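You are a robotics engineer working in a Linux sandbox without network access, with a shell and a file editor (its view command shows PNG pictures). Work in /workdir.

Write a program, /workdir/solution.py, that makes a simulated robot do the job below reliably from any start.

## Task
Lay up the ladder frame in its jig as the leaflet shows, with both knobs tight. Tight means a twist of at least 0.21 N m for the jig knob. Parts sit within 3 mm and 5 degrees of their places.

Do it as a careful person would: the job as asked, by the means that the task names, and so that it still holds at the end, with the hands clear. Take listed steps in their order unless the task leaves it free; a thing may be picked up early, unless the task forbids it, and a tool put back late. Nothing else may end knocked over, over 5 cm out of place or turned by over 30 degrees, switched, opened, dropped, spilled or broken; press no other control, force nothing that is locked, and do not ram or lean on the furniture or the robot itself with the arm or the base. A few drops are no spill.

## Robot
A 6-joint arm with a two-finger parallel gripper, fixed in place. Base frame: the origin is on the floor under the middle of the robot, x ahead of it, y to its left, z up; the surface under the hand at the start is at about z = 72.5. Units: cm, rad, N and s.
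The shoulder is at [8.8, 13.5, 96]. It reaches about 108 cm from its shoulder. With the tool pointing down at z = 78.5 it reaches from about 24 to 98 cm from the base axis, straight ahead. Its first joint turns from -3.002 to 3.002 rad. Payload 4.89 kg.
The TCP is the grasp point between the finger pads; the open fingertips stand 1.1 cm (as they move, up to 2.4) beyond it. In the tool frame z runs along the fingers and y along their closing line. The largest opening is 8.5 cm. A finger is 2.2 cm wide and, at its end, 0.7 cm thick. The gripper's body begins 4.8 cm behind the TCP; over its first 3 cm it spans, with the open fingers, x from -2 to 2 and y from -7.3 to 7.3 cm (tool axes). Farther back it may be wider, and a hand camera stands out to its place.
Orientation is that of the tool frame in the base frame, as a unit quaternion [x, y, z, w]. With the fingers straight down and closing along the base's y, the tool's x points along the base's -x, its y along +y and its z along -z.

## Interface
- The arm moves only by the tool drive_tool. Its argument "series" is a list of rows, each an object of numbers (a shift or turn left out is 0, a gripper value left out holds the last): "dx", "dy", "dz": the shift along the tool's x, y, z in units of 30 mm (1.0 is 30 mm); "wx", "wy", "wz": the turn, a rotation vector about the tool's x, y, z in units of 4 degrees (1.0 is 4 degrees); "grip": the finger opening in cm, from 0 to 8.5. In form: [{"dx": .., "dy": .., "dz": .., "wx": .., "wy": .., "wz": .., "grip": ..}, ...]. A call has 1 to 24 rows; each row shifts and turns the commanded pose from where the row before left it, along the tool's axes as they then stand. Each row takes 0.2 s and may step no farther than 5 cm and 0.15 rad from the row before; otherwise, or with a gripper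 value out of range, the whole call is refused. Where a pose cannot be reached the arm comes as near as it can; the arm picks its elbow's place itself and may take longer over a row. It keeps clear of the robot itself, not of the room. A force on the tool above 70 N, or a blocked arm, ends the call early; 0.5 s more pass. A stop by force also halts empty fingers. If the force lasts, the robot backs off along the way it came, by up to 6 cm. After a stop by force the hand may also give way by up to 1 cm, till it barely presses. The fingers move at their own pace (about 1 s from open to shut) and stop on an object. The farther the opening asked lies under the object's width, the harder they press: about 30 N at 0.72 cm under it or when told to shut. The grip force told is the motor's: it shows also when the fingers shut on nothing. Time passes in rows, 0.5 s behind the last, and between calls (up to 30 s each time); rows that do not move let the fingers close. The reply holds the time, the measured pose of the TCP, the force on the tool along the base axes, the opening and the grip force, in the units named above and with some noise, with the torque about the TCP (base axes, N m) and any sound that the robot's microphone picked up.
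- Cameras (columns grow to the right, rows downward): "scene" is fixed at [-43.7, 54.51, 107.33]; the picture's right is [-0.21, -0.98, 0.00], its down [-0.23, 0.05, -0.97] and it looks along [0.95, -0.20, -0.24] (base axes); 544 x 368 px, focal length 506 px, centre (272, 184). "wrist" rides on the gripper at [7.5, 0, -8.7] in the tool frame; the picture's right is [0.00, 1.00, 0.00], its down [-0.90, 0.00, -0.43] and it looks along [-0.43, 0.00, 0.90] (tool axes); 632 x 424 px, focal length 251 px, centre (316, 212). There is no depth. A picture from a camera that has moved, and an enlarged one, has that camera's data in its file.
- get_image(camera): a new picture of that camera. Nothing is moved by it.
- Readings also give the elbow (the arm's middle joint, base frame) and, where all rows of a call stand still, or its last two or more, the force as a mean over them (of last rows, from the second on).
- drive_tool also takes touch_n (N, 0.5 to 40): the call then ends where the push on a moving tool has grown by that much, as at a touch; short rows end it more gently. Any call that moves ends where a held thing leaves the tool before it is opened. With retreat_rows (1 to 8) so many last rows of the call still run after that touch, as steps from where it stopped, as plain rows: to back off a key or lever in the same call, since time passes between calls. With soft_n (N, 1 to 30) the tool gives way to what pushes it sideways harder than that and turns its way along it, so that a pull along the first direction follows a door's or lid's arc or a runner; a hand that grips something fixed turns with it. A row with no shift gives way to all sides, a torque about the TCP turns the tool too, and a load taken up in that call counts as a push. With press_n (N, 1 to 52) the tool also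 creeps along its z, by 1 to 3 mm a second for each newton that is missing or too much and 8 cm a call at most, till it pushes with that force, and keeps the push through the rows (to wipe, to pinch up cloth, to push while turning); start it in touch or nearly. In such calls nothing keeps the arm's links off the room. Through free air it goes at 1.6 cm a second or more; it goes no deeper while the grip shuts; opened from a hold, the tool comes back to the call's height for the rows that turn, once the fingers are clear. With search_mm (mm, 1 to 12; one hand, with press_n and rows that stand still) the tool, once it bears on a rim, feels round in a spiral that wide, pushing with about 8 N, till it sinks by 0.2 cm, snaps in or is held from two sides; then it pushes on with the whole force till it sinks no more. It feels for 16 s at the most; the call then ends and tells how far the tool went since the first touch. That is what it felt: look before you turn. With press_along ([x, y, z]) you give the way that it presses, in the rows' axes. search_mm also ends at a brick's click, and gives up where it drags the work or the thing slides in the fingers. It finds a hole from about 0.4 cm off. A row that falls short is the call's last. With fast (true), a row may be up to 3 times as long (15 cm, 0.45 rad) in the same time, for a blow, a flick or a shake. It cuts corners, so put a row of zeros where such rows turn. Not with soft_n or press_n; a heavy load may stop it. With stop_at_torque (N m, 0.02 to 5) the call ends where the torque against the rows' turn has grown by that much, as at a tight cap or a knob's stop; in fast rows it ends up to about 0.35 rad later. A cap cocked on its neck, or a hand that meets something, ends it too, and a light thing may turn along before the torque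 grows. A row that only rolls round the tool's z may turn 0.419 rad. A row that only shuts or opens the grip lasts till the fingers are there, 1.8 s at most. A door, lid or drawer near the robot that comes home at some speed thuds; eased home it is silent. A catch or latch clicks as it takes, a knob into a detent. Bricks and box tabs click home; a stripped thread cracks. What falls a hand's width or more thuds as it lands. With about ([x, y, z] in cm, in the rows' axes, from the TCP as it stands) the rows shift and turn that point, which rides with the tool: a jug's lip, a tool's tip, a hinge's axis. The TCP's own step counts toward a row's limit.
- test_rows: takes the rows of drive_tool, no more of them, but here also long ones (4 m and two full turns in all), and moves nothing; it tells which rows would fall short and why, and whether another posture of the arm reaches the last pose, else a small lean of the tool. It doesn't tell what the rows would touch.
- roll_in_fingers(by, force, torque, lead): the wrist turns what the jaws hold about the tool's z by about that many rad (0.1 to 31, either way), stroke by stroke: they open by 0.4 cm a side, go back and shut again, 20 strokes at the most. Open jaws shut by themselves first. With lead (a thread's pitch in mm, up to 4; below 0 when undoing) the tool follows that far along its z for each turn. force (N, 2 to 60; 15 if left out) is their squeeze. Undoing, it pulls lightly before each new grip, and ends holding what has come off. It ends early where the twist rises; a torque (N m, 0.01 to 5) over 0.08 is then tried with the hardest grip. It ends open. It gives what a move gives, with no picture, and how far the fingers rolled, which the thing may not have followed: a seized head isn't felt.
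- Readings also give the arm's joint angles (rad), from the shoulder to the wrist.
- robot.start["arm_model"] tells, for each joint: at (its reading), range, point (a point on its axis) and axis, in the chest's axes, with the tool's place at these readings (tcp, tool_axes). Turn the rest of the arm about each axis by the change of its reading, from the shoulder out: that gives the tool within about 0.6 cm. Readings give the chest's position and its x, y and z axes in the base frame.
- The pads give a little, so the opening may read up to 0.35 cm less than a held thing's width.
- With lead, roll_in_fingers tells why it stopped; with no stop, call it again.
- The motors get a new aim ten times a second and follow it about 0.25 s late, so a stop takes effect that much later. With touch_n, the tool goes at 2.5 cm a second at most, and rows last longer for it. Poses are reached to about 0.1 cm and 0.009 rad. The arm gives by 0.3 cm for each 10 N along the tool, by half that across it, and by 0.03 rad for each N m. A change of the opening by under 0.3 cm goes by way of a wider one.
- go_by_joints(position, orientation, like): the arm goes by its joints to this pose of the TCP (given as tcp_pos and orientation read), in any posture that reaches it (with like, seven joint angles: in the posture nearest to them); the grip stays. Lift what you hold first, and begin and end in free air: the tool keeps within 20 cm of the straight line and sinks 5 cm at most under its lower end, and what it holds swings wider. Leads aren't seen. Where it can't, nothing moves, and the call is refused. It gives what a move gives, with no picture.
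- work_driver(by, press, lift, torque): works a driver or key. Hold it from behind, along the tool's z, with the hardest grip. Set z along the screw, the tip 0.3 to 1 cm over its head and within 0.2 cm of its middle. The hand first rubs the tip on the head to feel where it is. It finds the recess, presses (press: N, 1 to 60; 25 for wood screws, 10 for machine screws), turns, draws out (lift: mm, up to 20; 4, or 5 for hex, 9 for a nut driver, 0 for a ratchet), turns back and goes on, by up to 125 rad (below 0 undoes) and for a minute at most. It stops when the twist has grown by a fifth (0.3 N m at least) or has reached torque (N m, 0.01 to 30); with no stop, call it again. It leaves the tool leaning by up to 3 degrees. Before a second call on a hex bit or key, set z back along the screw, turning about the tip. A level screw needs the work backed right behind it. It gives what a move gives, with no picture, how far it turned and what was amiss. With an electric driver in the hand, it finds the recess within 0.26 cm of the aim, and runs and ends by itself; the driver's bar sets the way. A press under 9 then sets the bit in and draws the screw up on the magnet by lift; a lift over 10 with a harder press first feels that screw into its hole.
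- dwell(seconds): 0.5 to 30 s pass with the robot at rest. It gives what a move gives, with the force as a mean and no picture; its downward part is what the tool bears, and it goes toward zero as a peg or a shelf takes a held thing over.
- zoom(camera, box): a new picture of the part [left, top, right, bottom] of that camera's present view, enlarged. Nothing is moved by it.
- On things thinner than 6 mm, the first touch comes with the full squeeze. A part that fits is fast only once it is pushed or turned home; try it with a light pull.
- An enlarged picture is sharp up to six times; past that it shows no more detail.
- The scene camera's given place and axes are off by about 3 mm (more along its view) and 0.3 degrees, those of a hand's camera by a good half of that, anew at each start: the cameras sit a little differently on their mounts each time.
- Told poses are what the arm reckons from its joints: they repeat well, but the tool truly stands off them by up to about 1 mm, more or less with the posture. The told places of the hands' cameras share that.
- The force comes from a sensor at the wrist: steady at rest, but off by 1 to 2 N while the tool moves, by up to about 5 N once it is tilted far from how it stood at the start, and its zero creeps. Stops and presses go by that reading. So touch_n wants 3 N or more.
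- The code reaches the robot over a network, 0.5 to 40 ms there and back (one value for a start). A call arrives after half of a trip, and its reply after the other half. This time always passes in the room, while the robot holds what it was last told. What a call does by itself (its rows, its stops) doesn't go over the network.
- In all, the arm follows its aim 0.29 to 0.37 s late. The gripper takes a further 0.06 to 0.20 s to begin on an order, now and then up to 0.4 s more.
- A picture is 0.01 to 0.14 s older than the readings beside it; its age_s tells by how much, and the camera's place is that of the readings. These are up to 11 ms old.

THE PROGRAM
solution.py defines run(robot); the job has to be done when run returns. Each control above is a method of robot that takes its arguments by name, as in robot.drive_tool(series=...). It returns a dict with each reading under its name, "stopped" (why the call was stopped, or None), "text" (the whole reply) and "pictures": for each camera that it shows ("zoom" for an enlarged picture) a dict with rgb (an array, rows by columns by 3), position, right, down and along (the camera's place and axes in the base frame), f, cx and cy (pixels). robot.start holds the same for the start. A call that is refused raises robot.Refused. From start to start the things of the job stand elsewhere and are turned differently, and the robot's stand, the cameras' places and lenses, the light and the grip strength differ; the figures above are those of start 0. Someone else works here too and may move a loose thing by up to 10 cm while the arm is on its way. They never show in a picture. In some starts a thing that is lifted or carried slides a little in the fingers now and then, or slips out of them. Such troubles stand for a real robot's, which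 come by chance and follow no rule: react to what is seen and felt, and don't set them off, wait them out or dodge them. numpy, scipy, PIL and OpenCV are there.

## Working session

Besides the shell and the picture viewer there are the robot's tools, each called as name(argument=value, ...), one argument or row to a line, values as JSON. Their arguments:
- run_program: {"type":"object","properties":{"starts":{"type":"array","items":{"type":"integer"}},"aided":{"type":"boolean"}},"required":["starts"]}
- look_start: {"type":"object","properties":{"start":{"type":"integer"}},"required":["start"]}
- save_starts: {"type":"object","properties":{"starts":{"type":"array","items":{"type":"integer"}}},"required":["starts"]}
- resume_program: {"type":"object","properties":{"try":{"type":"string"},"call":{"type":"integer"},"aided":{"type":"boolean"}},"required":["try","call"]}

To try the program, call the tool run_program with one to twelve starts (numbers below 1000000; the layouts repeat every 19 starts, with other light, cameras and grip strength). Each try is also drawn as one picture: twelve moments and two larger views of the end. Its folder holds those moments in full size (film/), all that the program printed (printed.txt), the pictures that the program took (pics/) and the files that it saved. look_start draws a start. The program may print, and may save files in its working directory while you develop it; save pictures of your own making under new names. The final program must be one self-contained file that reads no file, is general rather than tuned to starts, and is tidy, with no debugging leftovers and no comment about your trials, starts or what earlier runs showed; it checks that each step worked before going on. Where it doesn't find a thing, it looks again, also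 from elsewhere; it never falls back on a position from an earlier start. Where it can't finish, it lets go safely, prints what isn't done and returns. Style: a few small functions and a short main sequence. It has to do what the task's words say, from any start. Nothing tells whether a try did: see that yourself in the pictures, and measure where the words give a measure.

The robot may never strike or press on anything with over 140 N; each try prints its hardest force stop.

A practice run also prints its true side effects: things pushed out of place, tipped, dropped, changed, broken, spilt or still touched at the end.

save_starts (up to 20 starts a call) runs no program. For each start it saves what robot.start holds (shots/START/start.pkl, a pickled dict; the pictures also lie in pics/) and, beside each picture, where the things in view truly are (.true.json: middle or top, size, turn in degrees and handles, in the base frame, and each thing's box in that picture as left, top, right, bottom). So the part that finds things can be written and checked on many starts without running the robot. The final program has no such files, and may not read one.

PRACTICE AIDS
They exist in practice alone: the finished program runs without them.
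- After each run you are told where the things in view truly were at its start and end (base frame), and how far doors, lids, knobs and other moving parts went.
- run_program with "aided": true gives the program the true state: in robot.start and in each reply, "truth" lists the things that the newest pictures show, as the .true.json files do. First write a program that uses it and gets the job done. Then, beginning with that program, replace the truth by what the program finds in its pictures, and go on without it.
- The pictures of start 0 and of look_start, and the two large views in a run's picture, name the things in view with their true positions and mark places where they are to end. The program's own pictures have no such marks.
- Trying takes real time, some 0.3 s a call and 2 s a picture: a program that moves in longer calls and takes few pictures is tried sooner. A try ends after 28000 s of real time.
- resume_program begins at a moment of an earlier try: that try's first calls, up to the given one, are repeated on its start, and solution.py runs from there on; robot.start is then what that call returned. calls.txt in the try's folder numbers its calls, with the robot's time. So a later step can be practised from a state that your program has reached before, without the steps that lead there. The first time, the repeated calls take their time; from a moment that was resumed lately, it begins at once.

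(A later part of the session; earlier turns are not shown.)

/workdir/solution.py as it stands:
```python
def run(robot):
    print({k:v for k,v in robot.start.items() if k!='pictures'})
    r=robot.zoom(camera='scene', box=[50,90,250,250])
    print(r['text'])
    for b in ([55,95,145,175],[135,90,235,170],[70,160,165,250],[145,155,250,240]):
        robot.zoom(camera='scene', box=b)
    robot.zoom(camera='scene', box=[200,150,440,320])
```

View /tmp/g0.png

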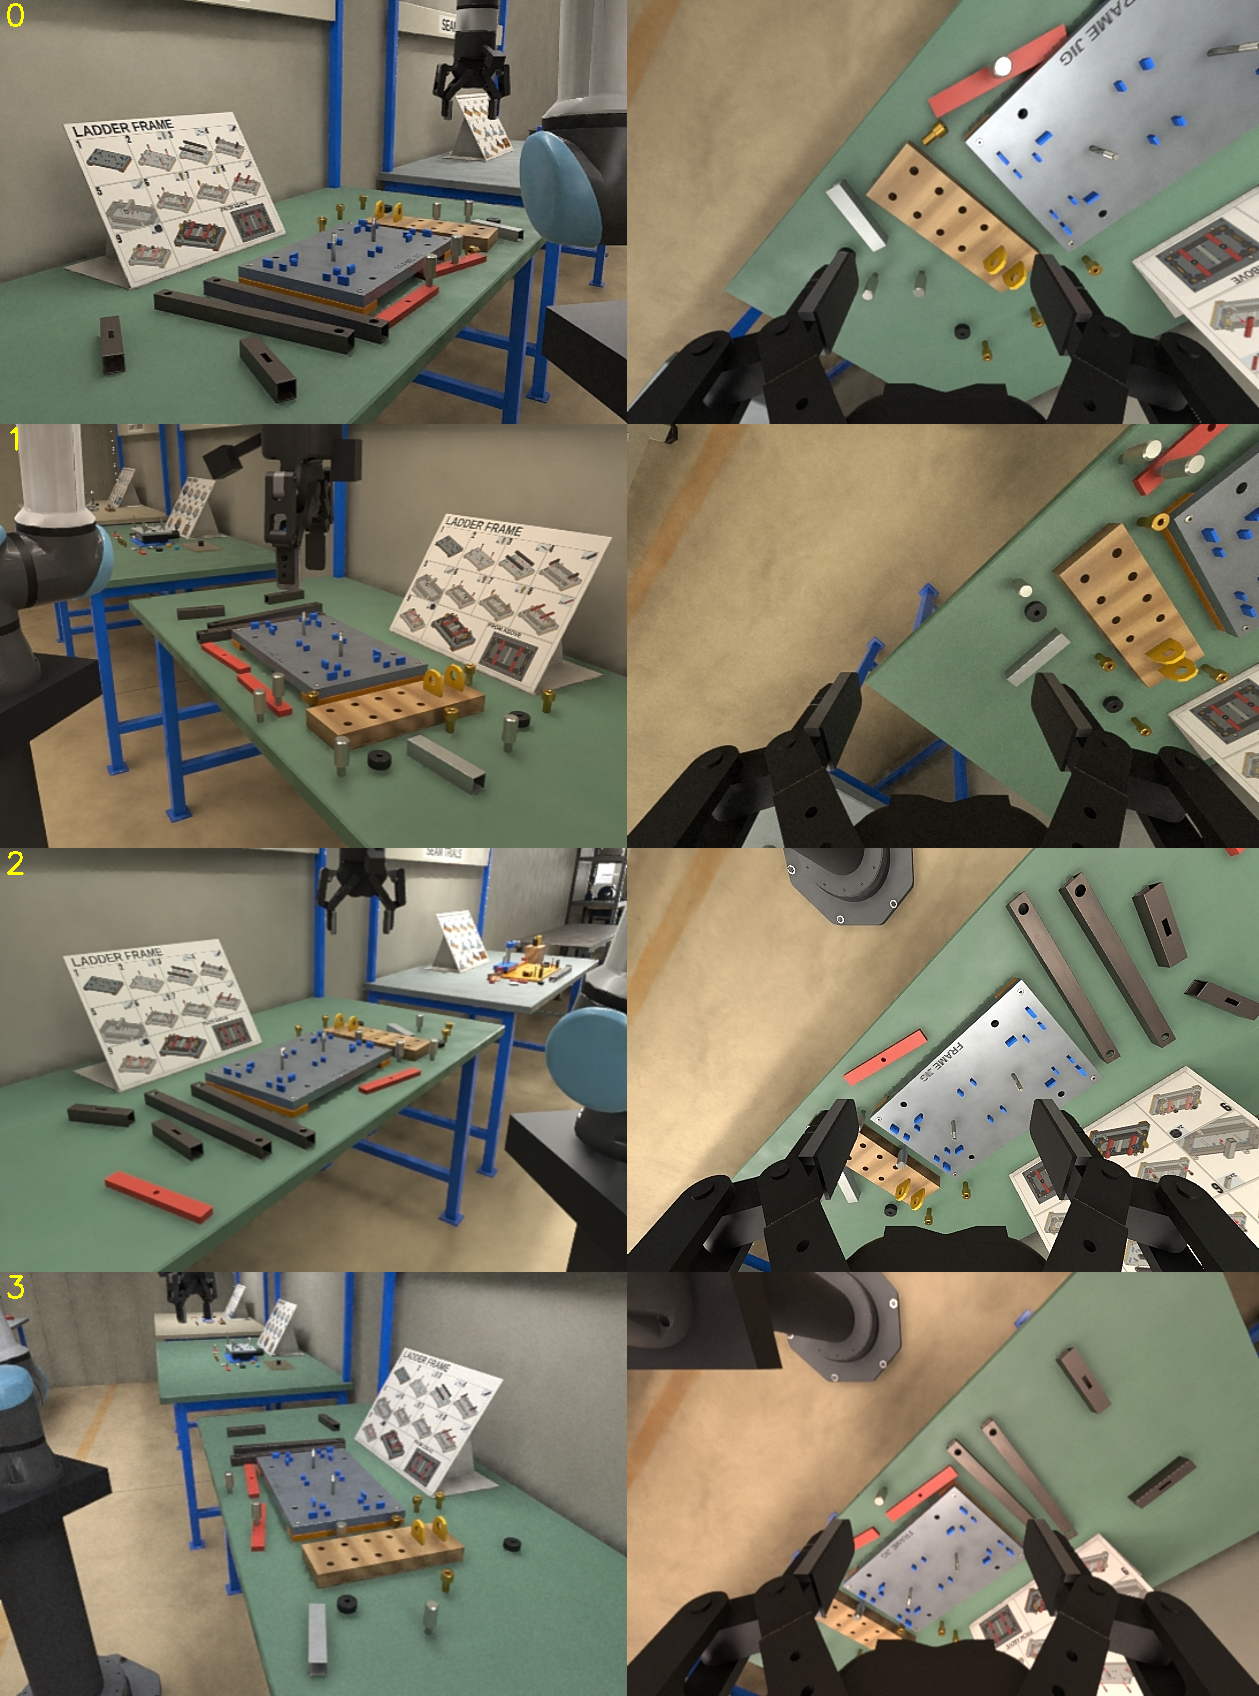

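View /tmp/g1.png

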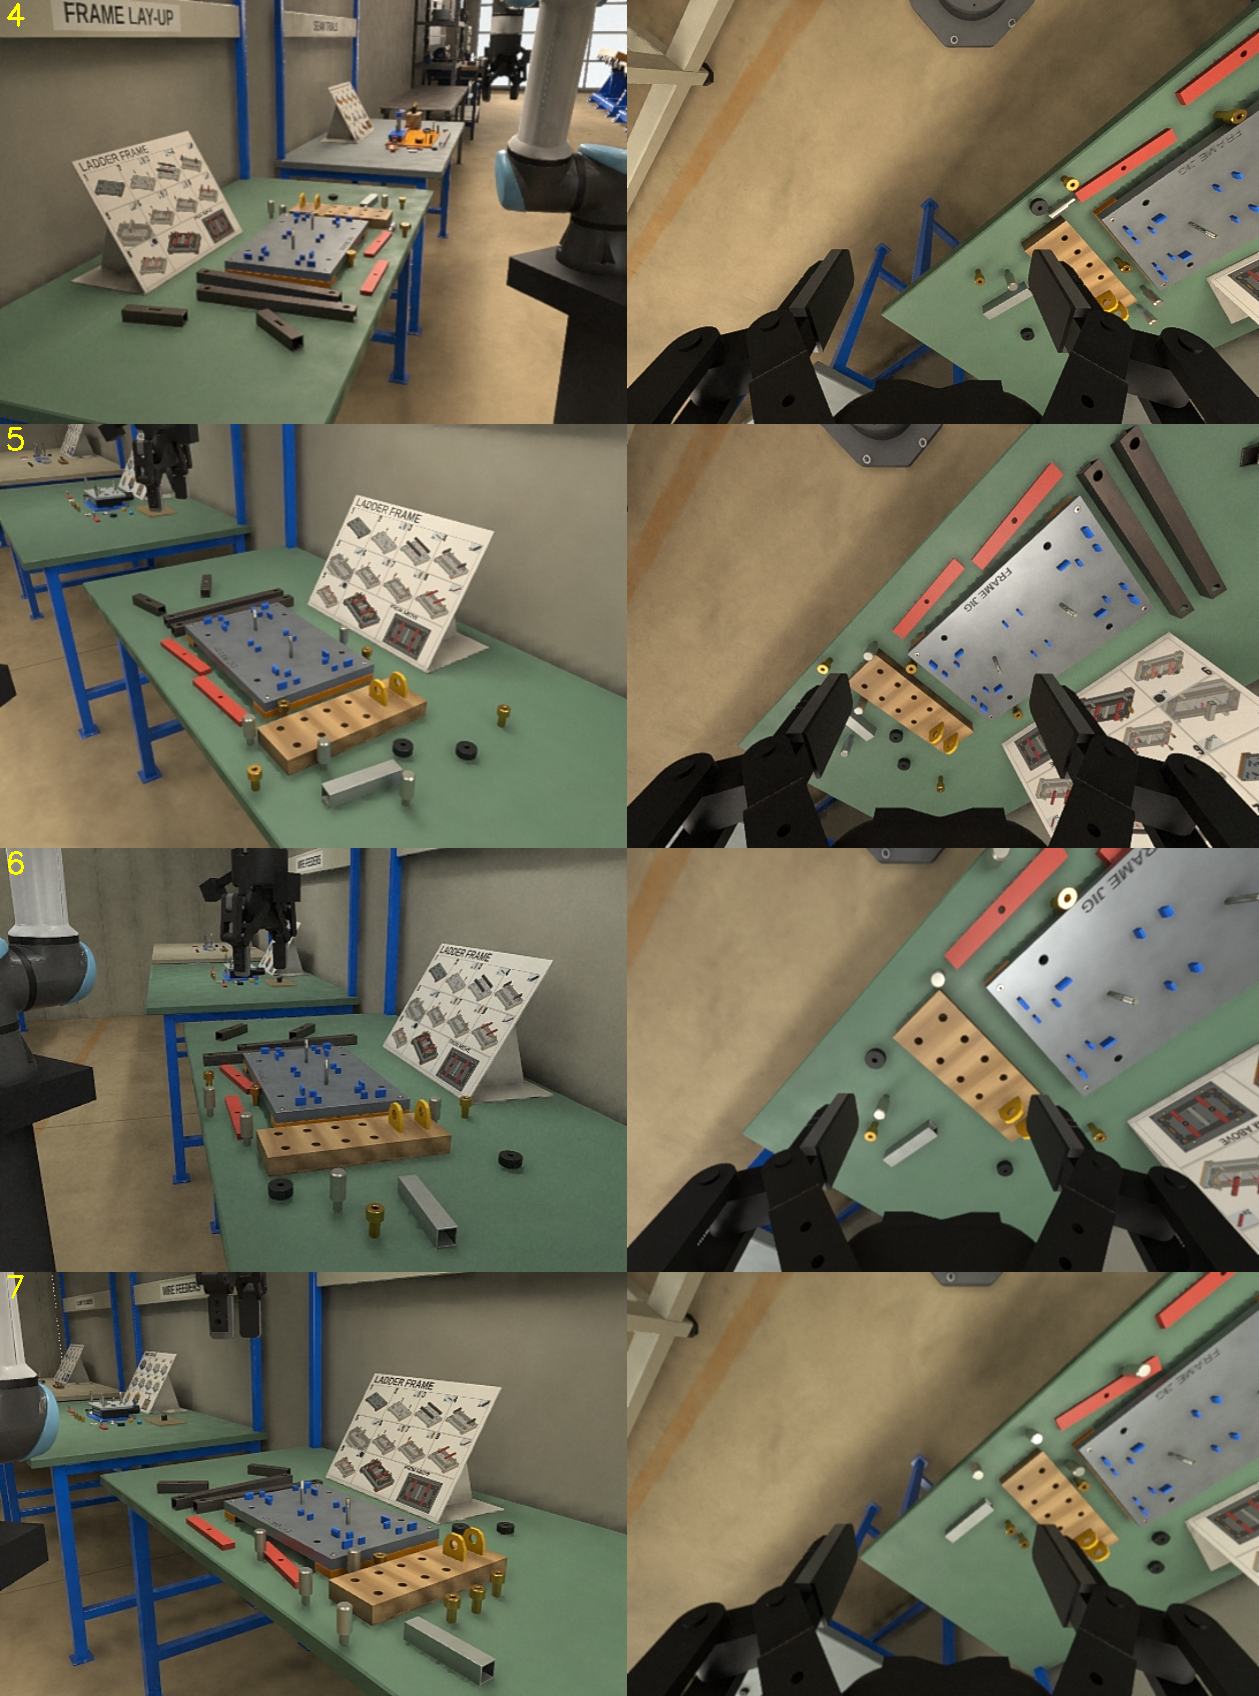

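View /tmp/g2.png

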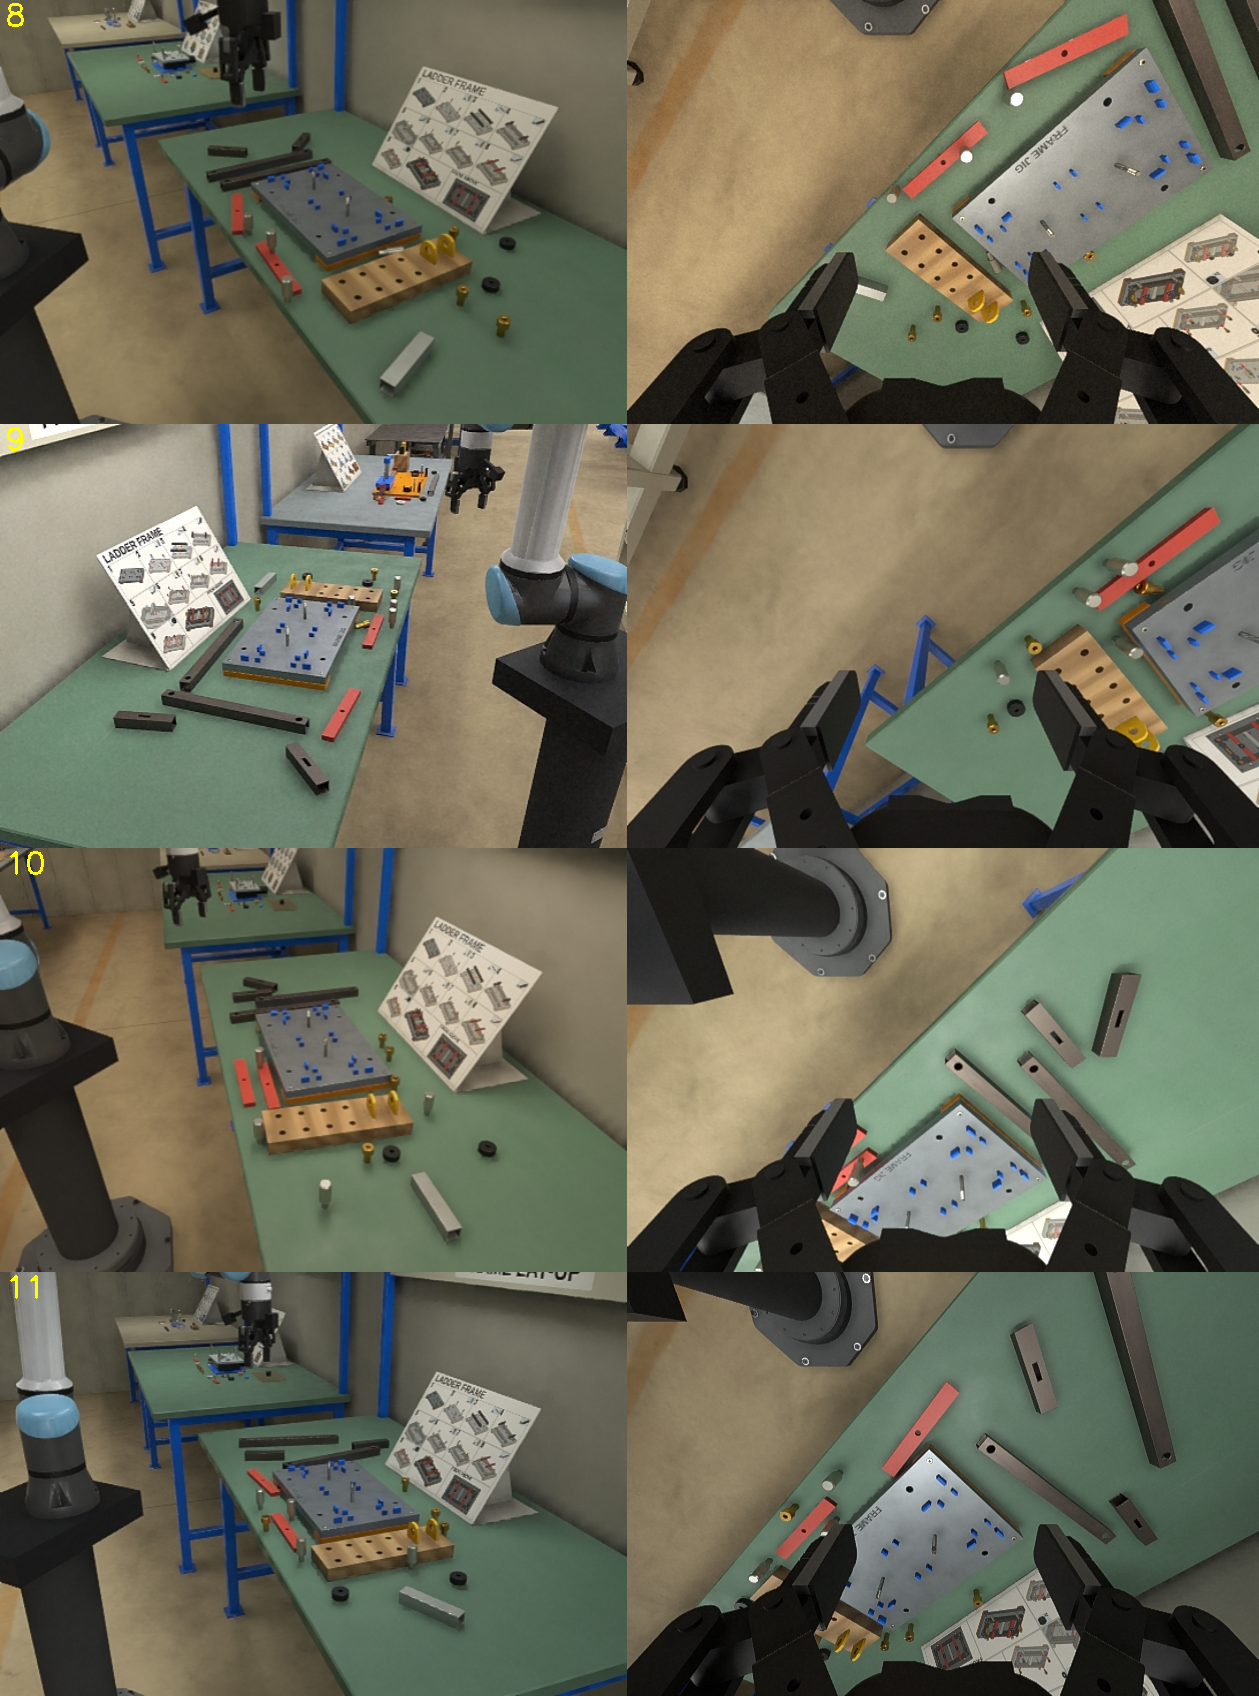

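```bash
cd /workdir; cat > /tmp/t.py <<'EOF'
import json
for s in range(19):
    seen={}
    for c in ('scene','wrist'):
        for t in json.load(open(f'shots/{s}/pics/000_{c}.true.json'))['things']:
            seen[(t['name'],tuple(t['centre']))]=t
    print('==',s,len(seen))
    for k in sorted(seen):
        t=seen[k]
        print('  ',t['name'][:12],t['centre'],t['yaw'],('TILT %d'%t['tilt']) if t['tilt'] else '', end=';')
    print()
EOF
python3 /tmp/t.py | head -c 22000; python3 -c "
import cv2,scipy,numpy;print(cv2.__version__,scipy.__version__,numpy.__version__)"; which gcc g++ cc
```

```text
== 0 16
   bridge clamp [35.5, 23.4, 73.1] -47.0 ;   bridge clamp [51.6, 8.6, 73.1] -63.0 ;   flanged bush [58.8, 0.9, 73.4] 59.0 TILT 82;   flanged bush [79.8, 27.0, 74.3] 153.0 ;   flanged bush [91.9, 19.8, 74.3] 36.0 ;   flanged bush [101.5, 11.1, 74.3] 18.0 ;   jig pin [40.9, 17.7, 76.4] -141.0 ;   jig pin [51.2, 8.3, 76.4] -49.0 ;   jig pin [83.1, -1.6, 75.2] -2.0 ;   jig pin [83.7, -10.1, 75.2] 90.0 ;   lifting lug [77.0, 10.2, 76.2] -41.0 ;   lifting lug [79.9, 13.6, 76.2] -41.0 ;   side rail [33.6, 48.1, 73.7] 51.0 ;   side rail [36.8, 41.7, 73.7] 45.0 ;   slotted end  [19.2, 47.2, 73.7] 15.0 ;   slotted end  [29.2, 65.9, 73.7] -171.0 ;
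== 1 16
   bridge clamp [28.5, 36.3, 73.1] -39.0 ;   bridge clamp [42.4, 21.6, 73.1] -44.0 ;   flanged bush [52.7, 17.5, 74.3] -62.0 ;   flanged bush [74.4, 17.2, 74.3] 133.0 ;   flanged bush [76.7, 37.1, 74.3] 23.0 ;   flanged bush [89.2, 28.4, 74.3] 19.0 ;   jig pin [45.4, 12.6, 75.2] 75.0 ;   jig pin [46.9, 16.9, 76.4] -4.0 ;   jig pin [61.3, 0.9, 75.2] -34.0 ;   jig pin [82.7, 13.5, 75.2] -9.0 ;   lifting lug [71.1, 24.4, 76.2] -45.0 ;   lifting lug [74.2, 27.6, 76.2] -45.0 ;   side rail [27.8, 63.6, 73.7] 52.0 ;   side rail [29.7, 55.9, 73.7] 45.0 ;   slotted end  [9.8, 63.3, 73.7] 34.0 ;   slotted end  [25.2, 84.3, 73.7] -129.0 ;
== 2 16
   bridge clamp [11.4, 66.3, 73.1] 54.0 ;   bridge clamp [47.7, 22.5, 73.1] -58.0 ;   flanged bush [73.7, -0.3, 74.3] -49.0 ;   flanged bush [79.9, -3.9, 74.3] 35.0 ;   flanged bush [81.8, 38.9, 74.3] -51.0 ;   flanged bush [91.6, 29.8, 74.3] 59.0 ;   jig pin [60.3, 16.8, 75.2] -55.0 ;   jig pin [60.5, 8.3, 75.2] -22.0 ;   jig pin [70.1, 24.7, 75.2] 70.0 ;   jig pin [83.9, 3.5, 75.2] 119.0 ;   lifting lug [78.1, 24.4, 76.2] -45.0 ;   lifting lug [81.3, 27.6, 76.2] -45.0 ;   side rail [32.4, 61.6, 73.7] 43.0 ;   side rail [35.0, 53.7, 73.7] 40.0 ;   slotted end  [26.3, 65.3, 73.7] 38.0 ;   slotted end  [36.8, 79.8, 73.7] 71.0 ;
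== 3 16
   bridge clamp [39.9, 34.8, 73.1] -51.0 ;   bridge clamp [54.0, 17.2, 73.1] -57.0 ;   flanged bush [79.4, 28.3, 74.3] 47.0 ;   flanged bush [80.3, 39.1, 74.3] -88.0 ;   flanged bush [84.2, 43.0, 74.3] -98.0 ;   flanged bush [93.0, 14.7, 74.3] 91.0 ;   jig pin [39.0, 27.4, 75.2] 77.0 ;   jig pin [54.2, 16.4, 76.4] -30.0 ;   jig pin [71.9, 18.4, 75.2] 123.0 ;   jig pin [93.3, 3.5, 75.2] 104.0 ;   lifting lug [85.2, 23.4, 76.2] -44.0 ;   lifting lug [88.4, 26.6, 76.2] -44.0 ;   side rail [37.4, 57.6, 73.7] 40.0 ;   side rail [40.3, 52.3, 73.7] 45.0 ;   slotted end  [18.3, 63.2, 73.7] 44.0 ;   slotted end  [37.0, 83.0, 73.7] -38.0 ;
== 4 16
   bridge clamp [33.2, 34.1, 73.1] -46.0 ;   bridge clamp [50.3, 21.8, 73.1] -49.0 ;   flanged bush [41.6, 35.2, 74.3] 172.0 ;   flanged bush [52.6, 12.2, 74.3] -51.0 ;   flanged bush [70.6, 27.2, 74.3] 51.0 ;   flanged bush [73.9, -2.3, 74.3] 112.0 ;   jig pin [58.0, 12.5, 73.5] 43.0 TILT 90;   jig pin [73.8, 4.1, 75.2] 21.0 ;   jig pin [78.3, 35.3, 75.2] -11.0 ;   jig pin [84.0, 36.3, 75.2] -47.0 ;   lifting lug [78.1, 24.4, 76.2] -45.0 ;   lifting lug [81.3, 27.6, 76.2] -45.0 ;   side rail [30.3, 59.2, 73.7] 45.0 ;   side rail [37.9, 57.6, 73.7] 40.0 ;   slotted end  [20.3, 62.7, 73.7] -172.0 ;   slotted end  [35.6, 80.8, 73.7] -128.0 ;
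== 5 16
   bridge clamp [40.1, 33.4, 73.1] -38.0 ;   bridge clamp [53.4, 19.3, 73.1] -40.0 ;   flanged bush [66.1, 16.1, 74.3] 49.0 ;   flanged bush [66.3, -0.9, 74.3] 22.0 ;   flanged bush [77.8, 38.3, 74.3] 154.0 ;   flanged bush [102.6, 21.7, 74.3] 151.0 ;   jig pin [62.4, 8.8, 75.2] -94.0 ;   jig pin [72.2, 44.2, 75.2] 148.0 ;   jig pin [75.1, 5.2, 75.2] -179.0 ;   jig pin [87.5, 0.3, 75.2] 159.0 ;   lifting lug [81.7, 20.9, 76.2] -45.0 ;   lifting lug [84.9, 24.0, 76.2] -45.0 ;   side rail [40.5, 58.5, 73.7] 46.0 ;   side rail [44.2, 54.5, 73.7] 46.0 ;   slotted end  [20.4, 56.2, 73.7] -31.0 ;   slotted end  [29.7, 71.5, 73.7] 109.0 ;
== 6 16
   bridge clamp [30.8, 37.1, 73.1] -33.0 ;   bridge clamp [43.3, 20.6, 73.1] -45.0 ;   flanged bush [29.0, 30.0, 74.3] -50.0 ;   flanged bush [42.4, 27.5, 74.3] -146.0 ;   flanged bush [77.7, 0.9, 74.3] 141.0 ;   flanged bush [77.7, 41.1, 74.3] 133.0 ;   jig pin [38.3, 19.2, 75.2] 70.0 ;   jig pin [51.1, 12.8, 75.2] -70.0 ;   jig pin [71.7, 3.5, 75.2] 146.0 ;   jig pin [74.3, 33.9, 75.2] 48.0 ;   lifting lug [71.1, 24.4, 76.2] -45.0 ;   lifting lug [74.2, 27.6, 76.2] -45.0 ;   side rail [28.0, 53.9, 73.7] 46.0 ;   side rail [28.9, 65.5, 73.7] 51.0 ;   slotted end  [5.5, 67.8, 73.7] 92.0 ;   slotted end  [22.5, 78.0, 73.7] 94.0 ;
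== 7 16
   bridge clamp [37.2, 31.4, 73.1] -47.0 ;   bridge clamp [54.0, 19.3, 73.1] -55.0 ;   flanged bush [70.2, 18.3, 74.3] 103.0 ;   flanged bush [80.5, 5.6, 74.3] -108.0 ;   flanged bush [84.1, 8.9, 74.3] -132.0 ;   flanged bush [87.5, 14.5, 74.3] -109.0 ;   jig pin [50.0, 21.4, 75.2] -16.0 ;   jig pin [60.5, 7.1, 75.2] 108.0 ;   jig pin [66.4, 15.6, 75.2] -142.0 ;   jig pin [67.1, -2.3, 75.2] 154.0 ;   lifting lug [81.7, 20.9, 76.2] -45.0 ;   lifting lug [84.9, 24.0, 76.2] -45.0 ;   side rail [34.4, 57.4, 73.7] 51.0 ;   side rail [41.3, 54.7, 73.7] 43.0 ;   slotted end  [21.0, 58.1, 73.7] 12.0 ;   slotted end  [37.3, 76.8, 73.7] 164.0 ;
== 8 16
   bridge clamp [37.2, 38.7, 73.1] 113.0 ;   bridge clamp [53.3, 21.0, 73.1] -48.0 ;   flanged bush [71.3, 49.7, 74.4] 147.0 ;   flanged bush [86.4, 39.6, 74.3] 92.0 ;   flanged bush [88.1, 19.7, 74.3] 166.0 ;   flanged bush [94.5, 13.6, 74.3] 45.0 ;   jig pin [43.2, 31.4, 75.2] 86.0 ;   jig pin [51.1, 24.6, 76.4] -162.0 ;   jig pin [58.2, 12.5, 75.2] -36.0 ;   jig pin [74.2, 31.5, 73.5] 118.0 TILT 90;   lifting lug [81.7, 27.9, 76.2] -45.0 ;   lifting lug [84.9, 31.1, 76.2] -45.0 ;   side rail [33.6, 64.7, 73.7] 45.0 ;   side rail [40.1, 60.1, 73.7] 42.0 ;   slotted end  [20.1, 71.2, 73.7] 6.0 ;   slotted end  [39.6, 83.8, 73.7] 89.0 ;
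== 9 16
   bridge clamp [23.7, 46.9, 73.1] -51.0 ;   bridge clamp [50.3, 20.6, 73.1] -45.0 ;   flanged bush [54.0, 21.9, 73.4] -171.0 TILT 82;   flanged bush [62.5, 5.3, 74.3] -66.0 ;   flanged bush [77.7, 40.9, 74.3] -124.0 ;   flanged bush [79.3, 0.4, 74.3] -14.0 ;   jig pin [50.3, 14.8, 75.2] -66.0 ;   jig pin [54.5, 11.4, 75.2] 76.0 ;   jig pin [62.5, 19.7, 75.2] -159.0 ;   jig pin [67.2, 0.6, 75.2] -112.0 ;   lifting lug [78.1, 24.4, 76.2] -45.0 ;   lifting lug [81.3, 27.6, 76.2] -45.0 ;   side rail [34.7, 66.1, 73.7] 41.0 ;   side rail [59.7, 60.5, 73.7] -45.0 ;   slotted end  [12.3, 61.5, 73.7] -1.0 ;   slotted end  [40.2, 82.6, 73.7] -127.0 ;
== 10 16
   bridge clamp [47.1, 21.1, 73.1] -46.0 ;   bridge clamp [52.6, 22.3, 73.1] -47.0 ;   flanged bush [67.8, 51.4, 74.3] 119.0 ;   flanged bush [71.7, 46.3, 74.3] -67.0 ;   flanged bush [77.5, 34.9, 74.3] 148.0 ;   flanged bush [81.1, 12.0, 74.3] -49.0 ;   jig pin [47.7, 26.7, 76.4] -86.0 ;   jig pin [61.4, 6.6, 75.2] -159.0 ;   jig pin [79.3, -0.8, 75.2] 140.0 ;   jig pin [86.3, 30.5, 75.2] 46.0 ;   lifting lug [77.2, 22.2, 76.2] -48.0 ;   lifting lug [80.6, 25.2, 76.2] -48.0 ;   side rail [36.7, 55.2, 73.7] 47.0 ;   side rail [37.4, 66.7, 73.7] -134.0 ;   slotted end  [19.5, 67.3, 73.7] 1.0 ;   slotted end  [22.3, 59.0, 73.7] 45.0 ;
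== 11 16
   bridge clamp [31.3, 43.3, 73.1] 141.0 ;   bridge clamp [50.3, 20.6, 73.1] -45.0 ;   flanged bush [45.5, 19.8, 74.3] 44.0 ;   flanged bush [67.4, 54.9, 74.3] -91.0 ;   flanged bush [79.1, 39.6, 74.3] -68.0 ;   flanged bush [82.6, 33.4, 74.3] -79.0 ;   jig pin [38.6, 29.3, 75.2] -95.0 ;   jig pin [48.2, 27.0, 75.2] 83.0 ;   jig pin [58.5, 11.2, 75.2] -24.0 ;   jig pin [79.8, 17.7, 75.2] 63.0 ;   lifting lug [78.1, 24.4, 76.2] -45.0 ;   lifting lug [81.3, 27.6, 76.2] -45.0 ;   side rail [22.6, 75.6, 73.7] -148.0 ;   side rail [42.0, 66.4, 73.7] -126.0 ;   slotted end  [22.3, 60.5, 73.7] 27.0 ;   slotted end  [47.7, 83.1, 73.7] -136.0 ;
== 12 16
   bridge clamp [39.6, 39.4, 73.1] -50.0 ;   bridge clamp [53.9, 24.2, 73.1] -45.0 ;   flanged bush [64.6, 7.9, 74.3] 58.0 ;   flanged bush [65.4, 60.4, 74.3] -45.0 ;   flanged bush [89.5, 33.2, 75.0] -52.0 TILT 2;   flanged bush [90.7, 7.9, 74.3] 163.0 ;   jig pin [46.2, 27.9, 75.2] 13.0 ;   jig pin [56.9, 27.1, 75.2] 123.0 ;   jig pin [62.6, 15.1, 75.2] -42.0 ;   jig pin [94.7, 31.6, 75.2] -61.0 ;   lifting lug [82.1, 29.4, 76.2] -41.0 ;   lifting lug [85.0, 32.8, 76.2] -41.0 ;   side rail [36.0, 65.3, 73.7] 50.0 ;   side rail [41.7, 61.6, 73.7] 47.0 ;   slotted end  [24.4, 71.1, 73.7] 71.0 ;   slotted end  [32.4, 85.4, 73.7] -72.0 ;
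== 13 16
   bridge clamp [43.0, 36.1, 73.1] -48.0 ;   bridge clamp [57.3, 18.1, 73.1] -38.0 ;   flanged bush [81.3, 44.7, 74.3] 76.0 ;   flanged bush [90.1, 35.1, 74.3] -20.0 ;   flanged bush [96.9, 15.4, 74.3] 125.0 ;   flanged bush [102.5, 17.7, 74.3] -25.0 ;   jig pin [54.0, 28.6, 75.2] 114.0 ;   jig pin [69.9, 4.3, 75.2] 143.0 ;   jig pin [93.1, 10.0, 75.2] 29.0 ;   jig pin [96.8, 7.4, 75.2] -43.0 ;   lifting lug [88.5, 22.0, 76.2] -51.0 ;   lifting lug [92.0, 24.8, 76.2] -51.0 ;   side rail [42.7, 66.0, 73.7] 56.0 ;   side rail [44.4, 55.5, 73.7] 44.0 ;   slotted end  [24.1, 67.9, 73.7] -5.0 ;   slotted end  [44.2, 83.4, 73.7] -124.0 ;
== 14 16
   bridge clamp [22.5, 28.8, 73.1] -43.0 ;   bridge clamp [42.6, 14.9, 73.1] 102.0 ;   flanged bush [61.9, -8.6, 74.3] 41.0 ;   flanged bush [73.3, 28.4, 74.3] 18.0 ;   flanged bush [80.0, 6.7, 74.3] 53.0 ;   flanged bush [81.6, -0.3, 74.3] 134.0 ;   jig pin [36.0, 15.1, 75.2] 123.0 ;   jig pin [50.1, 6.4, 75.2] 58.0 ;   jig pin [50.2, 12.3, 75.2] 9.0 ;   jig pin [86.4, -3.3, 75.2] -20.0 ;   lifting lug [70.9, 13.5, 76.2] -46.0 ;   lifting lug [74.2, 16.6, 76.2] -46.0 ;   side rail [30.8, 51.6, 73.7] 45.0 ;   side rail [33.2, 45.3, 73.7] 45.0 ;   slotted end  [11.8, 52.8, 73.7] 135.0 ;   slotted end  [18.7, 59.6, 73.7] -122.0 ;
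== 15 16
   bridge clamp [28.8, 25.9, 73.1] 147.0 ;   bridge clamp [44.5, 12.8, 73.1] -60.0 ;   flanged bush [50.1, 2.2, 73.4] -65.0 TILT 82;   flanged bush [60.2, 41.8, 74.3] 114.0 ;   flanged bush [81.6, 18.9, 74.3] -31.0 ;   flanged bush [83.4, 13.9, 74.3] -75.0 ;   jig pin [61.5, 19.1, 75.2] 101.0 ;   jig pin [73.6, 29.2, 75.2] -110.0 ;   jig pin [82.9, 5.7, 75.2] -47.0 ;   jig pin [87.8, 20.2, 75.2] 57.0 ;   lifting lug [69.9, 16.3, 76.2] -45.0 ;   lifting lug [73.1, 19.5, 76.2] -45.0 ;   side rail [25.5, 53.0, 73.7] 45.0 ;   side rail [29.2, 46.8, 73.7] 43.0 ;   slotted end  [21.8, 57.7, 73.7] -126.0 ;   slotted end  [28.5, 72.6, 73.7] -154.0 ;
== 16 16
   bridge clamp [40.8, 31.8, 73.1] -29.0 ;   bridge clamp [53.9, 17.1, 73.1] -45.0 ;   flanged bush [49.0, 15.2, 74.3] 48.0 ;   flanged bush [57.0, 19.9, 74.3] -99.0 ;   flanged bush [61.0, 6.1, 74.3] -87.0 ;   flanged bush [75.0, 45.7, 74.3] -130.0 ;   jig pin [44.3, 30.0, 76.4] -39.0 ;   jig pin [58.1, 12.4, 76.4] 23.0 ;   jig pin [83.4, 0.8, 75.2] 117.0 ;   jig pin [91.0, 7.1, 75.2] -7.0 ;   lifting lug [81.7, 20.9, 76.2] -45.0 ;   lifting lug [84.9, 24.0, 76.2] -45.0 ;   side rail [39.6, 60.4, 73.7] 43.0 ;   side rail [43.5, 54.4, 73.7] 39.0 ;   slotted end  [24.5, 65.0, 73.7] -60.0 ;   slotted end  [39.6, 77.6, 73.7] 137.0 ;
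== 17 16
   bridge clamp [39.6, 33.0, 73.1] -47.0 ;   bridge clamp [53.6, 13.0, 73.1] 144.0 ;   flanged bush [83.1, 29.9, 75.0] -104.0 TILT 4;   flanged bush [95.5, 37.0, 74.3] 91.0 ;   flanged bush [96.1, 22.5, 74.3] -60.0 ;   flanged bush [97.8, 28.6, 74.3] -75.0 ;   jig pin [52.0, 22.6, 75.2] 71.0 ;   jig pin [78.1, 29.0, 75.2] -85.0 ;   jig pin [86.0, -3.1, 75.2] 132.0 ;   jig pin [98.0, 17.1, 75.2] -139.0 ;   lifting lug [81.7, 20.9, 76.2] -45.0 ;   lifting lug [84.9, 24.0, 76.2] -45.0 ;   side rail [37.3, 62.9, 73.7] 40.0 ;   side rail [39.1, 50.6, 73.7] 45.0 ;   slotted end  [17.9, 58.4, 73.7] -122.0 ;   slotted end  [32.5, 76.1, 73.7] 27.0 ;
== 18 16
   bridge clamp [41.4, 29.3, 73.1] -55.0 ;   bridge clamp [55.7, 13.8, 73.1] 131.0 ;   flanged bush [79.3, 20.4, 74.3] -21.0 ;   flanged bush [80.3, -4.4, 74.3] 28.0 ;   flanged bush [84.0, 1.7, 74.3] 97.0 ;   flanged bush [103.8, 25.1, 74.3] -50.0 ;   jig pin [56.3, 12.1, 76.4] -33.0 ;   jig pin [68.4, -0.3, 75.2] -168.0 ;   jig pin [73.3, 15.1, 75.2] 145.0 ;   jig pin [79.1, 35.7, 75.2] 136.0 ;   lifting lug [86.5, 16.7, 76.2] -48.0 ;   lifting lug [89.9, 19.7, 76.2] -48.0 ;   side rail [42.1, 48.0, 73.7] 43.0 ;   side rail [43.9, 58.2, 73.7] 49.0 ;   slotted end  [25.7, 51.9, 73.7] 16.0 ;   slotted end  [37.5, 70.7, 73.7] -151.0 ;
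4.12.0 1.16.1 2.3.5which: no gcc in (/usr/local/sbin:/usr/local/bin:/usr/sbin:/usr/bin:/sbin:/bin)
which: no g++ in (/usr/local/sbin:/usr/local/bin:/usr/sbin:/usr/bin:/sbin:/bin)
which: no cc in (/usr/local/sbin:/usr/local/bin:/usr/sbin:/usr/bin:/sbin:/bin)
```

```bash
mkdir -p /workdir/dev; cd /workdir; cat > dev/base.py <<'EOF'
import numpy as np, cv2, pickle, time
from scipy.spatial.transform import Rotation as Rot
def down(yaw):
    "tool pointing down; the hand camera looks towards yaw"
    return Rot.from_euler('z',yaw).as_matrix()@np.diag([-1.,1.,-1.])
class Arm:
    def __init__(s,robot):
        s.r=robot; s.take(robot.start)
    def take(s,r):
        s.last=r; s.p=np.array(r['tcp_pos'],float); s.R=Rot.from_quat(r['orientation']).as_matrix(); return r
    def rows(s,p,R,step=4.0,turn=0.13):
        p=np.array(p,float); rv=Rot.from_matrix(s.R.T@R).as_rotvec()
        n=int(max(1,np.ceil(np.linalg.norm(p-s.p)/step),np.ceil(np.linalg.norm(rv)/turn)))
        out=[];Rc=s.R
        for i in range(n):
            d=Rc.T@(p-s.p)/n/3; w=rv/n/np.radians(4)
            out.append(dict(dx=d[0],dy=d[1],dz=d[2],wx=w[0],wy=w[1],wz=w[2]))
            Rc=Rc@Rot.from_rotvec(rv/n).as_matrix()
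        return [{k:float(v) for k,v in o.items()} for o in out]
    def move(s,p,R=None,grip=None,step=4.0,**kw):
        R=s.R if R is None else R
        rows=s.rows(p,R,step)
        if grip is not None: rows[0]['grip']=grip
        for i in range(0,len(rows),24):
            r=s.take(s.r.drive_tool(series=rows[i:i+24],**kw))
            if r['stopped']: print('stopped',r['stopped']); break
        return r
EOF
cat dev/base.py > solution.py; cat >> solution.py <<'EOF'
def run(robot):
    a=Arm(robot)
    t=time.time()
    r=a.move([61,2,106]); print(r['text'], r['pictures'].keys(), time.time()-t)
    Y=np.radians(45)
    r=a.move([50,30,106],down(Y)); print(r['text'], time.time()-t)
    r=robot.get_image(camera='wrist'); print(r['text'], r.keys(), time.time()-t)
    R=down(Y)@Rot.from_euler('y',-25,degrees=True).as_matrix()
    print(R)
    r=a.move([52,36,102],R); print(r['text'], time.time()-t)
    r=robot.get_image(camera='wrist')
    for b in ([150,40,350,174],[300,40,500,174],[150,140,350,274],[300,140,500,274]):
        r=robot.zoom(camera='wrist',box=b)
        print(r['text'],time.time()-t)
    r=a.move([59,24,100],down(Y))
    r=robot.get_image(camera='wrist')
EOF
```

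```text
(no output)
```

run_program(
  starts=[0],
)

```text
start 0: the program ran to its end; ended at 7 s after 11 calls; force stops 0; side effects: none; picture: runs/003_start0/film.png
truly, at the start (base frame, cm): jig pin middle [83.7, -10.1, 75.2], turned 90.0 degrees; flanged bush middle [91.9, 19.8, 74.3], turned 36.0 degrees; jig pin middle [40.9, 17.7, 76.4], turned -141.0 degrees; flanged bush middle [79.8, 27.0, 74.3], turned 153.0 degrees; jig pin middle [83.1, -1.6, 75.2], turned -2.0 degrees; flanged bush middle [58.8, 0.9, 73.4], turned 59.0 degrees; jig pin middle [51.2, 8.3, 76.4], turned -49.0 degrees; flanged bush middle [101.5, 11.1, 74.3], turned 18.0 degrees; side rail middle [36.8, 41.7, 73.7], turned 45.0 degrees; slotted end tube middle [19.2, 47.2, 73.7], turned 15.0 degrees; lifting lug middle [77.0, 10.2, 76.2], turned -41.0 degrees; bridge clamp middle [35.5, 23.4, 73.1], turned -47.0 degrees; side rail middle [33.6, 48.1, 73.7], turned 51.0 degrees; slotted end tube middle [29.2, 65.9, 73.7], turned -171.0 degrees; lifting lug middle [79.9, 13.6, 76.2], turned -41.0 degrees; bridge clamp middle [51.6, 8.6, 73.1], turned -63.0 degrees
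truly, at the end (base frame, cm): jig pin middle [83.7, -10.1, 75.2], turned 90.0 degrees; flanged bush middle [91.9, 19.8, 74.3], turned 36.0 degrees; jig pin middle [40.9, 17.7, 76.4], turned -141.0 degrees; flanged bush middle [79.8, 27.0, 74.3], turned 153.0 degrees; jig pin middle [83.1, -1.6, 75.2], turned -2.0 degrees; flanged bush middle [58.8, 0.9, 73.4], turned 59.0 degrees; jig pin middle [51.2, 8.3, 76.4], turned -49.0 degrees; flanged bush middle [101.5, 11.1, 74.3], turned 18.0 degrees; side rail middle [36.8, 41.7, 73.7], turned 45.0 degrees; slotted end tube middle [19.2, 47.2, 73.7], turned 15.0 degrees; lifting lug middle [77.0, 10.2, 76.2], turned -41.0 degrees; bridge clamp middle [35.5, 23.4, 73.1], turned -47.0 degrees; side rail middle [33.6, 48.1, 73.7], turned 51.0 degrees; slotted end tube middle [29.2, 65.9, 73.7], turned -171.0 degrees; lifting lug middle [79.9, 13.6, 76.2], turned -41.0 degrees; bridge clamp middle [51.6, 8.6, 73.1], turned -63.0 degrees
time_s: 1.1
tcp_pos: [60.99, 2.05, 105.99]
orientation: [0.0, 1.0, 0.0, 0.0]
force: [-0.5, 0.1, -0.3]
moment: [-0.01, -0.07, 0.0]
finger_gap: 8.51
grasp_force: 0.1
joint angles: [-0.209, 0.117, 0.0, 1.658, 1.777, 1.571, -0.209]
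elbow: [11.01, -0.31, 138.22]
joints allow a turn about the tool's z of: [3.142, -2.793]
chest position: [0.0, 0.0, 96.01]
chest axes: [[1.0, 0.0, 0.0], [0.0, 1.0, 0.0], [0.0, 0.0, 1.0]] dict_keys([]) 0.7118325233459473
time_s: 3.4
tcp_pos: [49.95, 30.0, 106.01]
orientation: [-0.382, 0.924, 0.0, -0.002]
force: [-0.3, -1.0, 0.0]
moment: [0.16, -0.05, 0.02]
finger_gap: 8.51
grasp_force: 0.1
joint angles: [0.344, 0.077, 0.0, 1.703, 1.775, 1.571, -0.438]
elbow: [8.8, 1.79, 138.4]
joints allow a turn about the tool's z of: [3.491, -2.618]
chest position: [0.0, 0.0, 96.01]
chest axes: [[1.0, 0.0001, 0.0], [-0.0001, 1.0, 0.0], [0.0, 0.0, 1.0]] 2.0223371982574463
taken dict_keys(['stopped', 'text', 'taken', 'pictures']) 3.3274126052856445
[[-0.64085638 -0.70710678  0.29883624]
 [-0.64085638  0.70710678  0.29883624]
 [-0.42261826  0.         -0.90630779]]
time_s: 4.9
tcp_pos: [52.0, 35.9, 102.01]
orientation: [-0.375, 0.902, 0.083, 0.198]
force: [-1.2, -0.9, -1.2]
moment: [0.18, -0.18, 0.03]
finger_gap: 8.51
grasp_force: 0.1
joint angles: [0.354, 0.059, 0.0, 1.998, 2.454, 1.393, -0.398]
elbow: [8.1, 1.48, 138.41]
joints allow a turn about the tool's z of: [3.316, -2.618]
chest position: [0.0, 0.0, 96.01]
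chest axes: [[1.0, 0.0, 0.0], [0.0, 1.0, 0.0], [0.0, 0.0, 1.0]] 4.337153911590576
3.16 times; it has an f, cx and cy of its own 6.6768341064453125
3.16 times; it has an f, cx and cy of its own 7.515254259109497
3.16 times; it has an f, cx and cy of its own 8.35284948348999
3.16 times; it has an f, cx and cy of its own 9.482285737991333
```

```bash
cd /workdir; ls runs/003_start0/pics; cat > dev/mont.py <<'EOF'
import sys,cv2,numpy as np
out,cols=sys.argv[1],int(sys.argv[2])
ims=[cv2.imread(f) for f in sys.argv[3:]]
h,w=ims[0].shape[:2]
ims=[cv2.resize(i,(w,h)) for i in ims]
for i,f in zip(ims,sys.argv[3:]): cv2.putText(i,f.split('/')[-1][:-4],(4,14),0,0.5,(0,255,255),1)
while len(ims)%cols: ims.append(np.zeros_like(ims[0]))
cv2.imwrite(out,np.vstack([np.hstack(ims[i:i+cols]) for i in range(0,len(ims),cols)]))
EOF
python3 dev/mont.py /tmp/a.png 2 runs/003_start0/pics/00[1-9]*.png
```

```text
000_scene.json
000_scene.png
000_wrist.json
000_wrist.png
003_wrist.json
003_wrist.png
005_wrist.json
005_wrist.png
006_zoom.json
006_zoom.png
007_zoom.json
007_zoom.png
008_zoom.json
008_zoom.png
010_zoom.json
010_zoom.png
012_wrist.json
012_wrist.png
```

View /tmp/a.png

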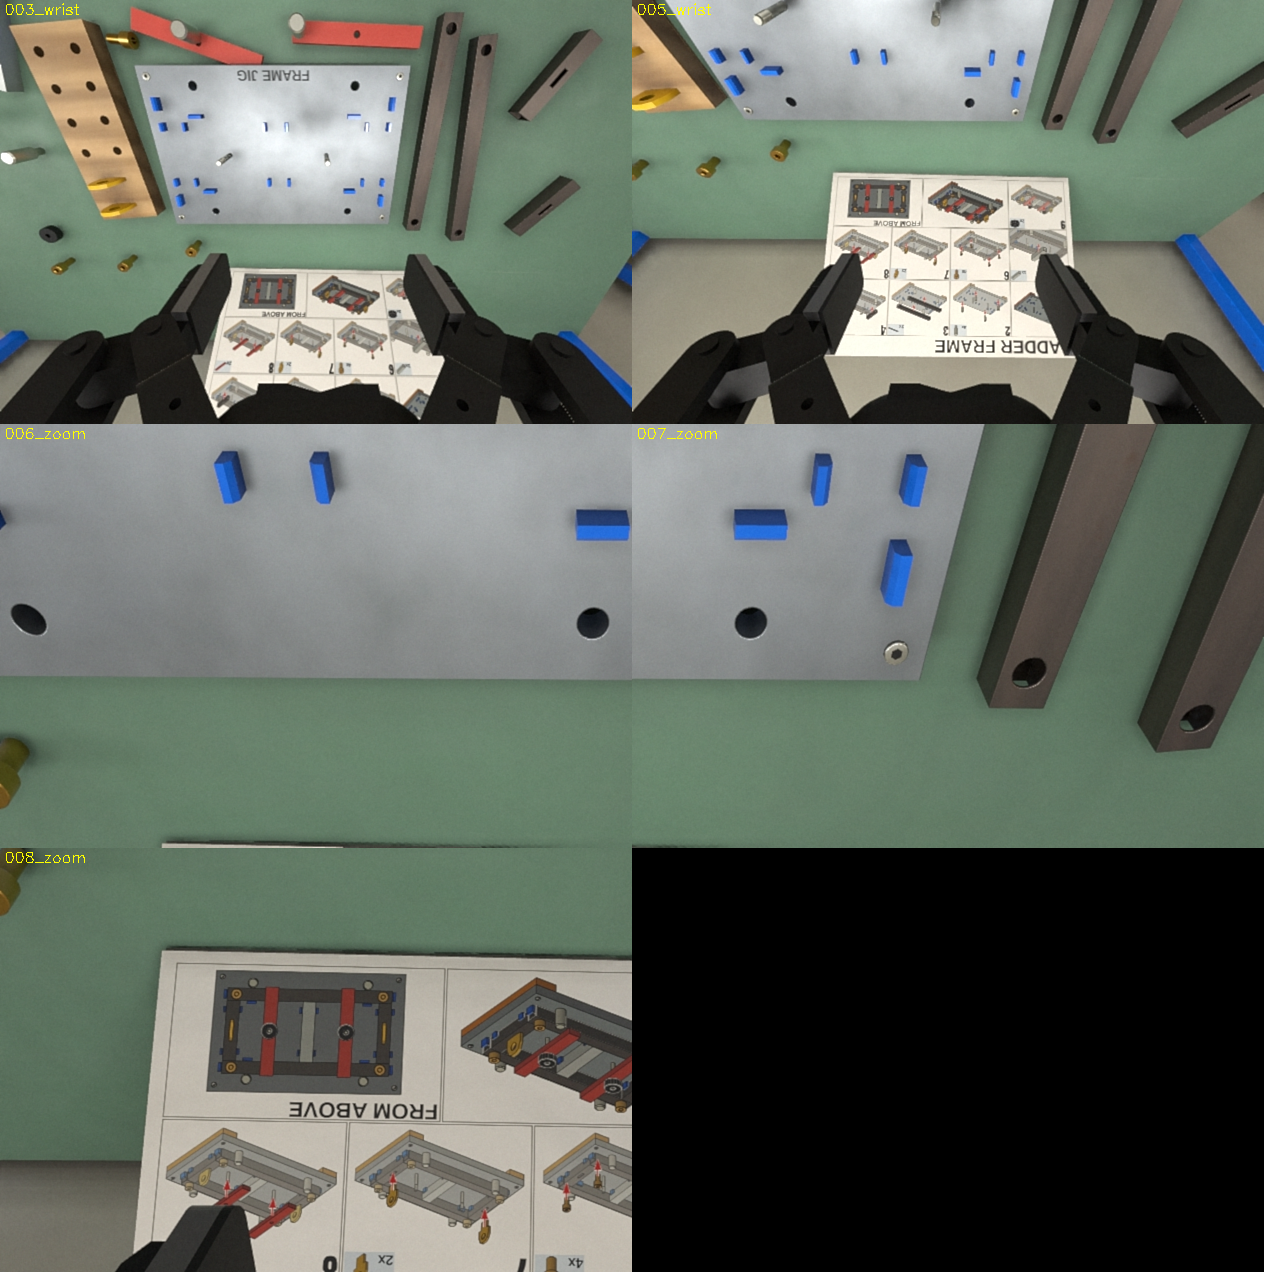

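```bash
cd /workdir; cat dev/base.py > solution.py; cat >> solution.py <<'EOF'
def run(robot):
    a=Arm(robot)
    r=a.move([61,2,106])
    Y=np.radians(45)
    r=a.move([50,30,106],down(Y))
    R=down(Y)@Rot.from_euler('y',-45,degrees=True).as_matrix()
    r=a.move([58,40,97],R); print(r['text'])
    r=robot.get_image(camera='wrist')
    P=r['pictures']['wrist']
    Z=[]
    # mosaic at 4x
    W,H=158,106
    M=np.zeros((424*4,632*4,3),np.uint8)
    for j in range(3):
        for i in range(3):
            x0=79+i*W; y0=j*H
            z=robot.zoom(camera='wrist',box=[x0,y0,x0+W,y0+H])['pictures']['zoom']
            M[y0*4:y0*4+424,x0*4:x0*4+632]=z['rgb']
            print(z['f'],z['cx'],z['cy'])
    cv2.imwrite('leaf.png',M[:318*4,79*4:553*4,::-1][::-1,::-1])
EOF
```

```text
(no output)
```

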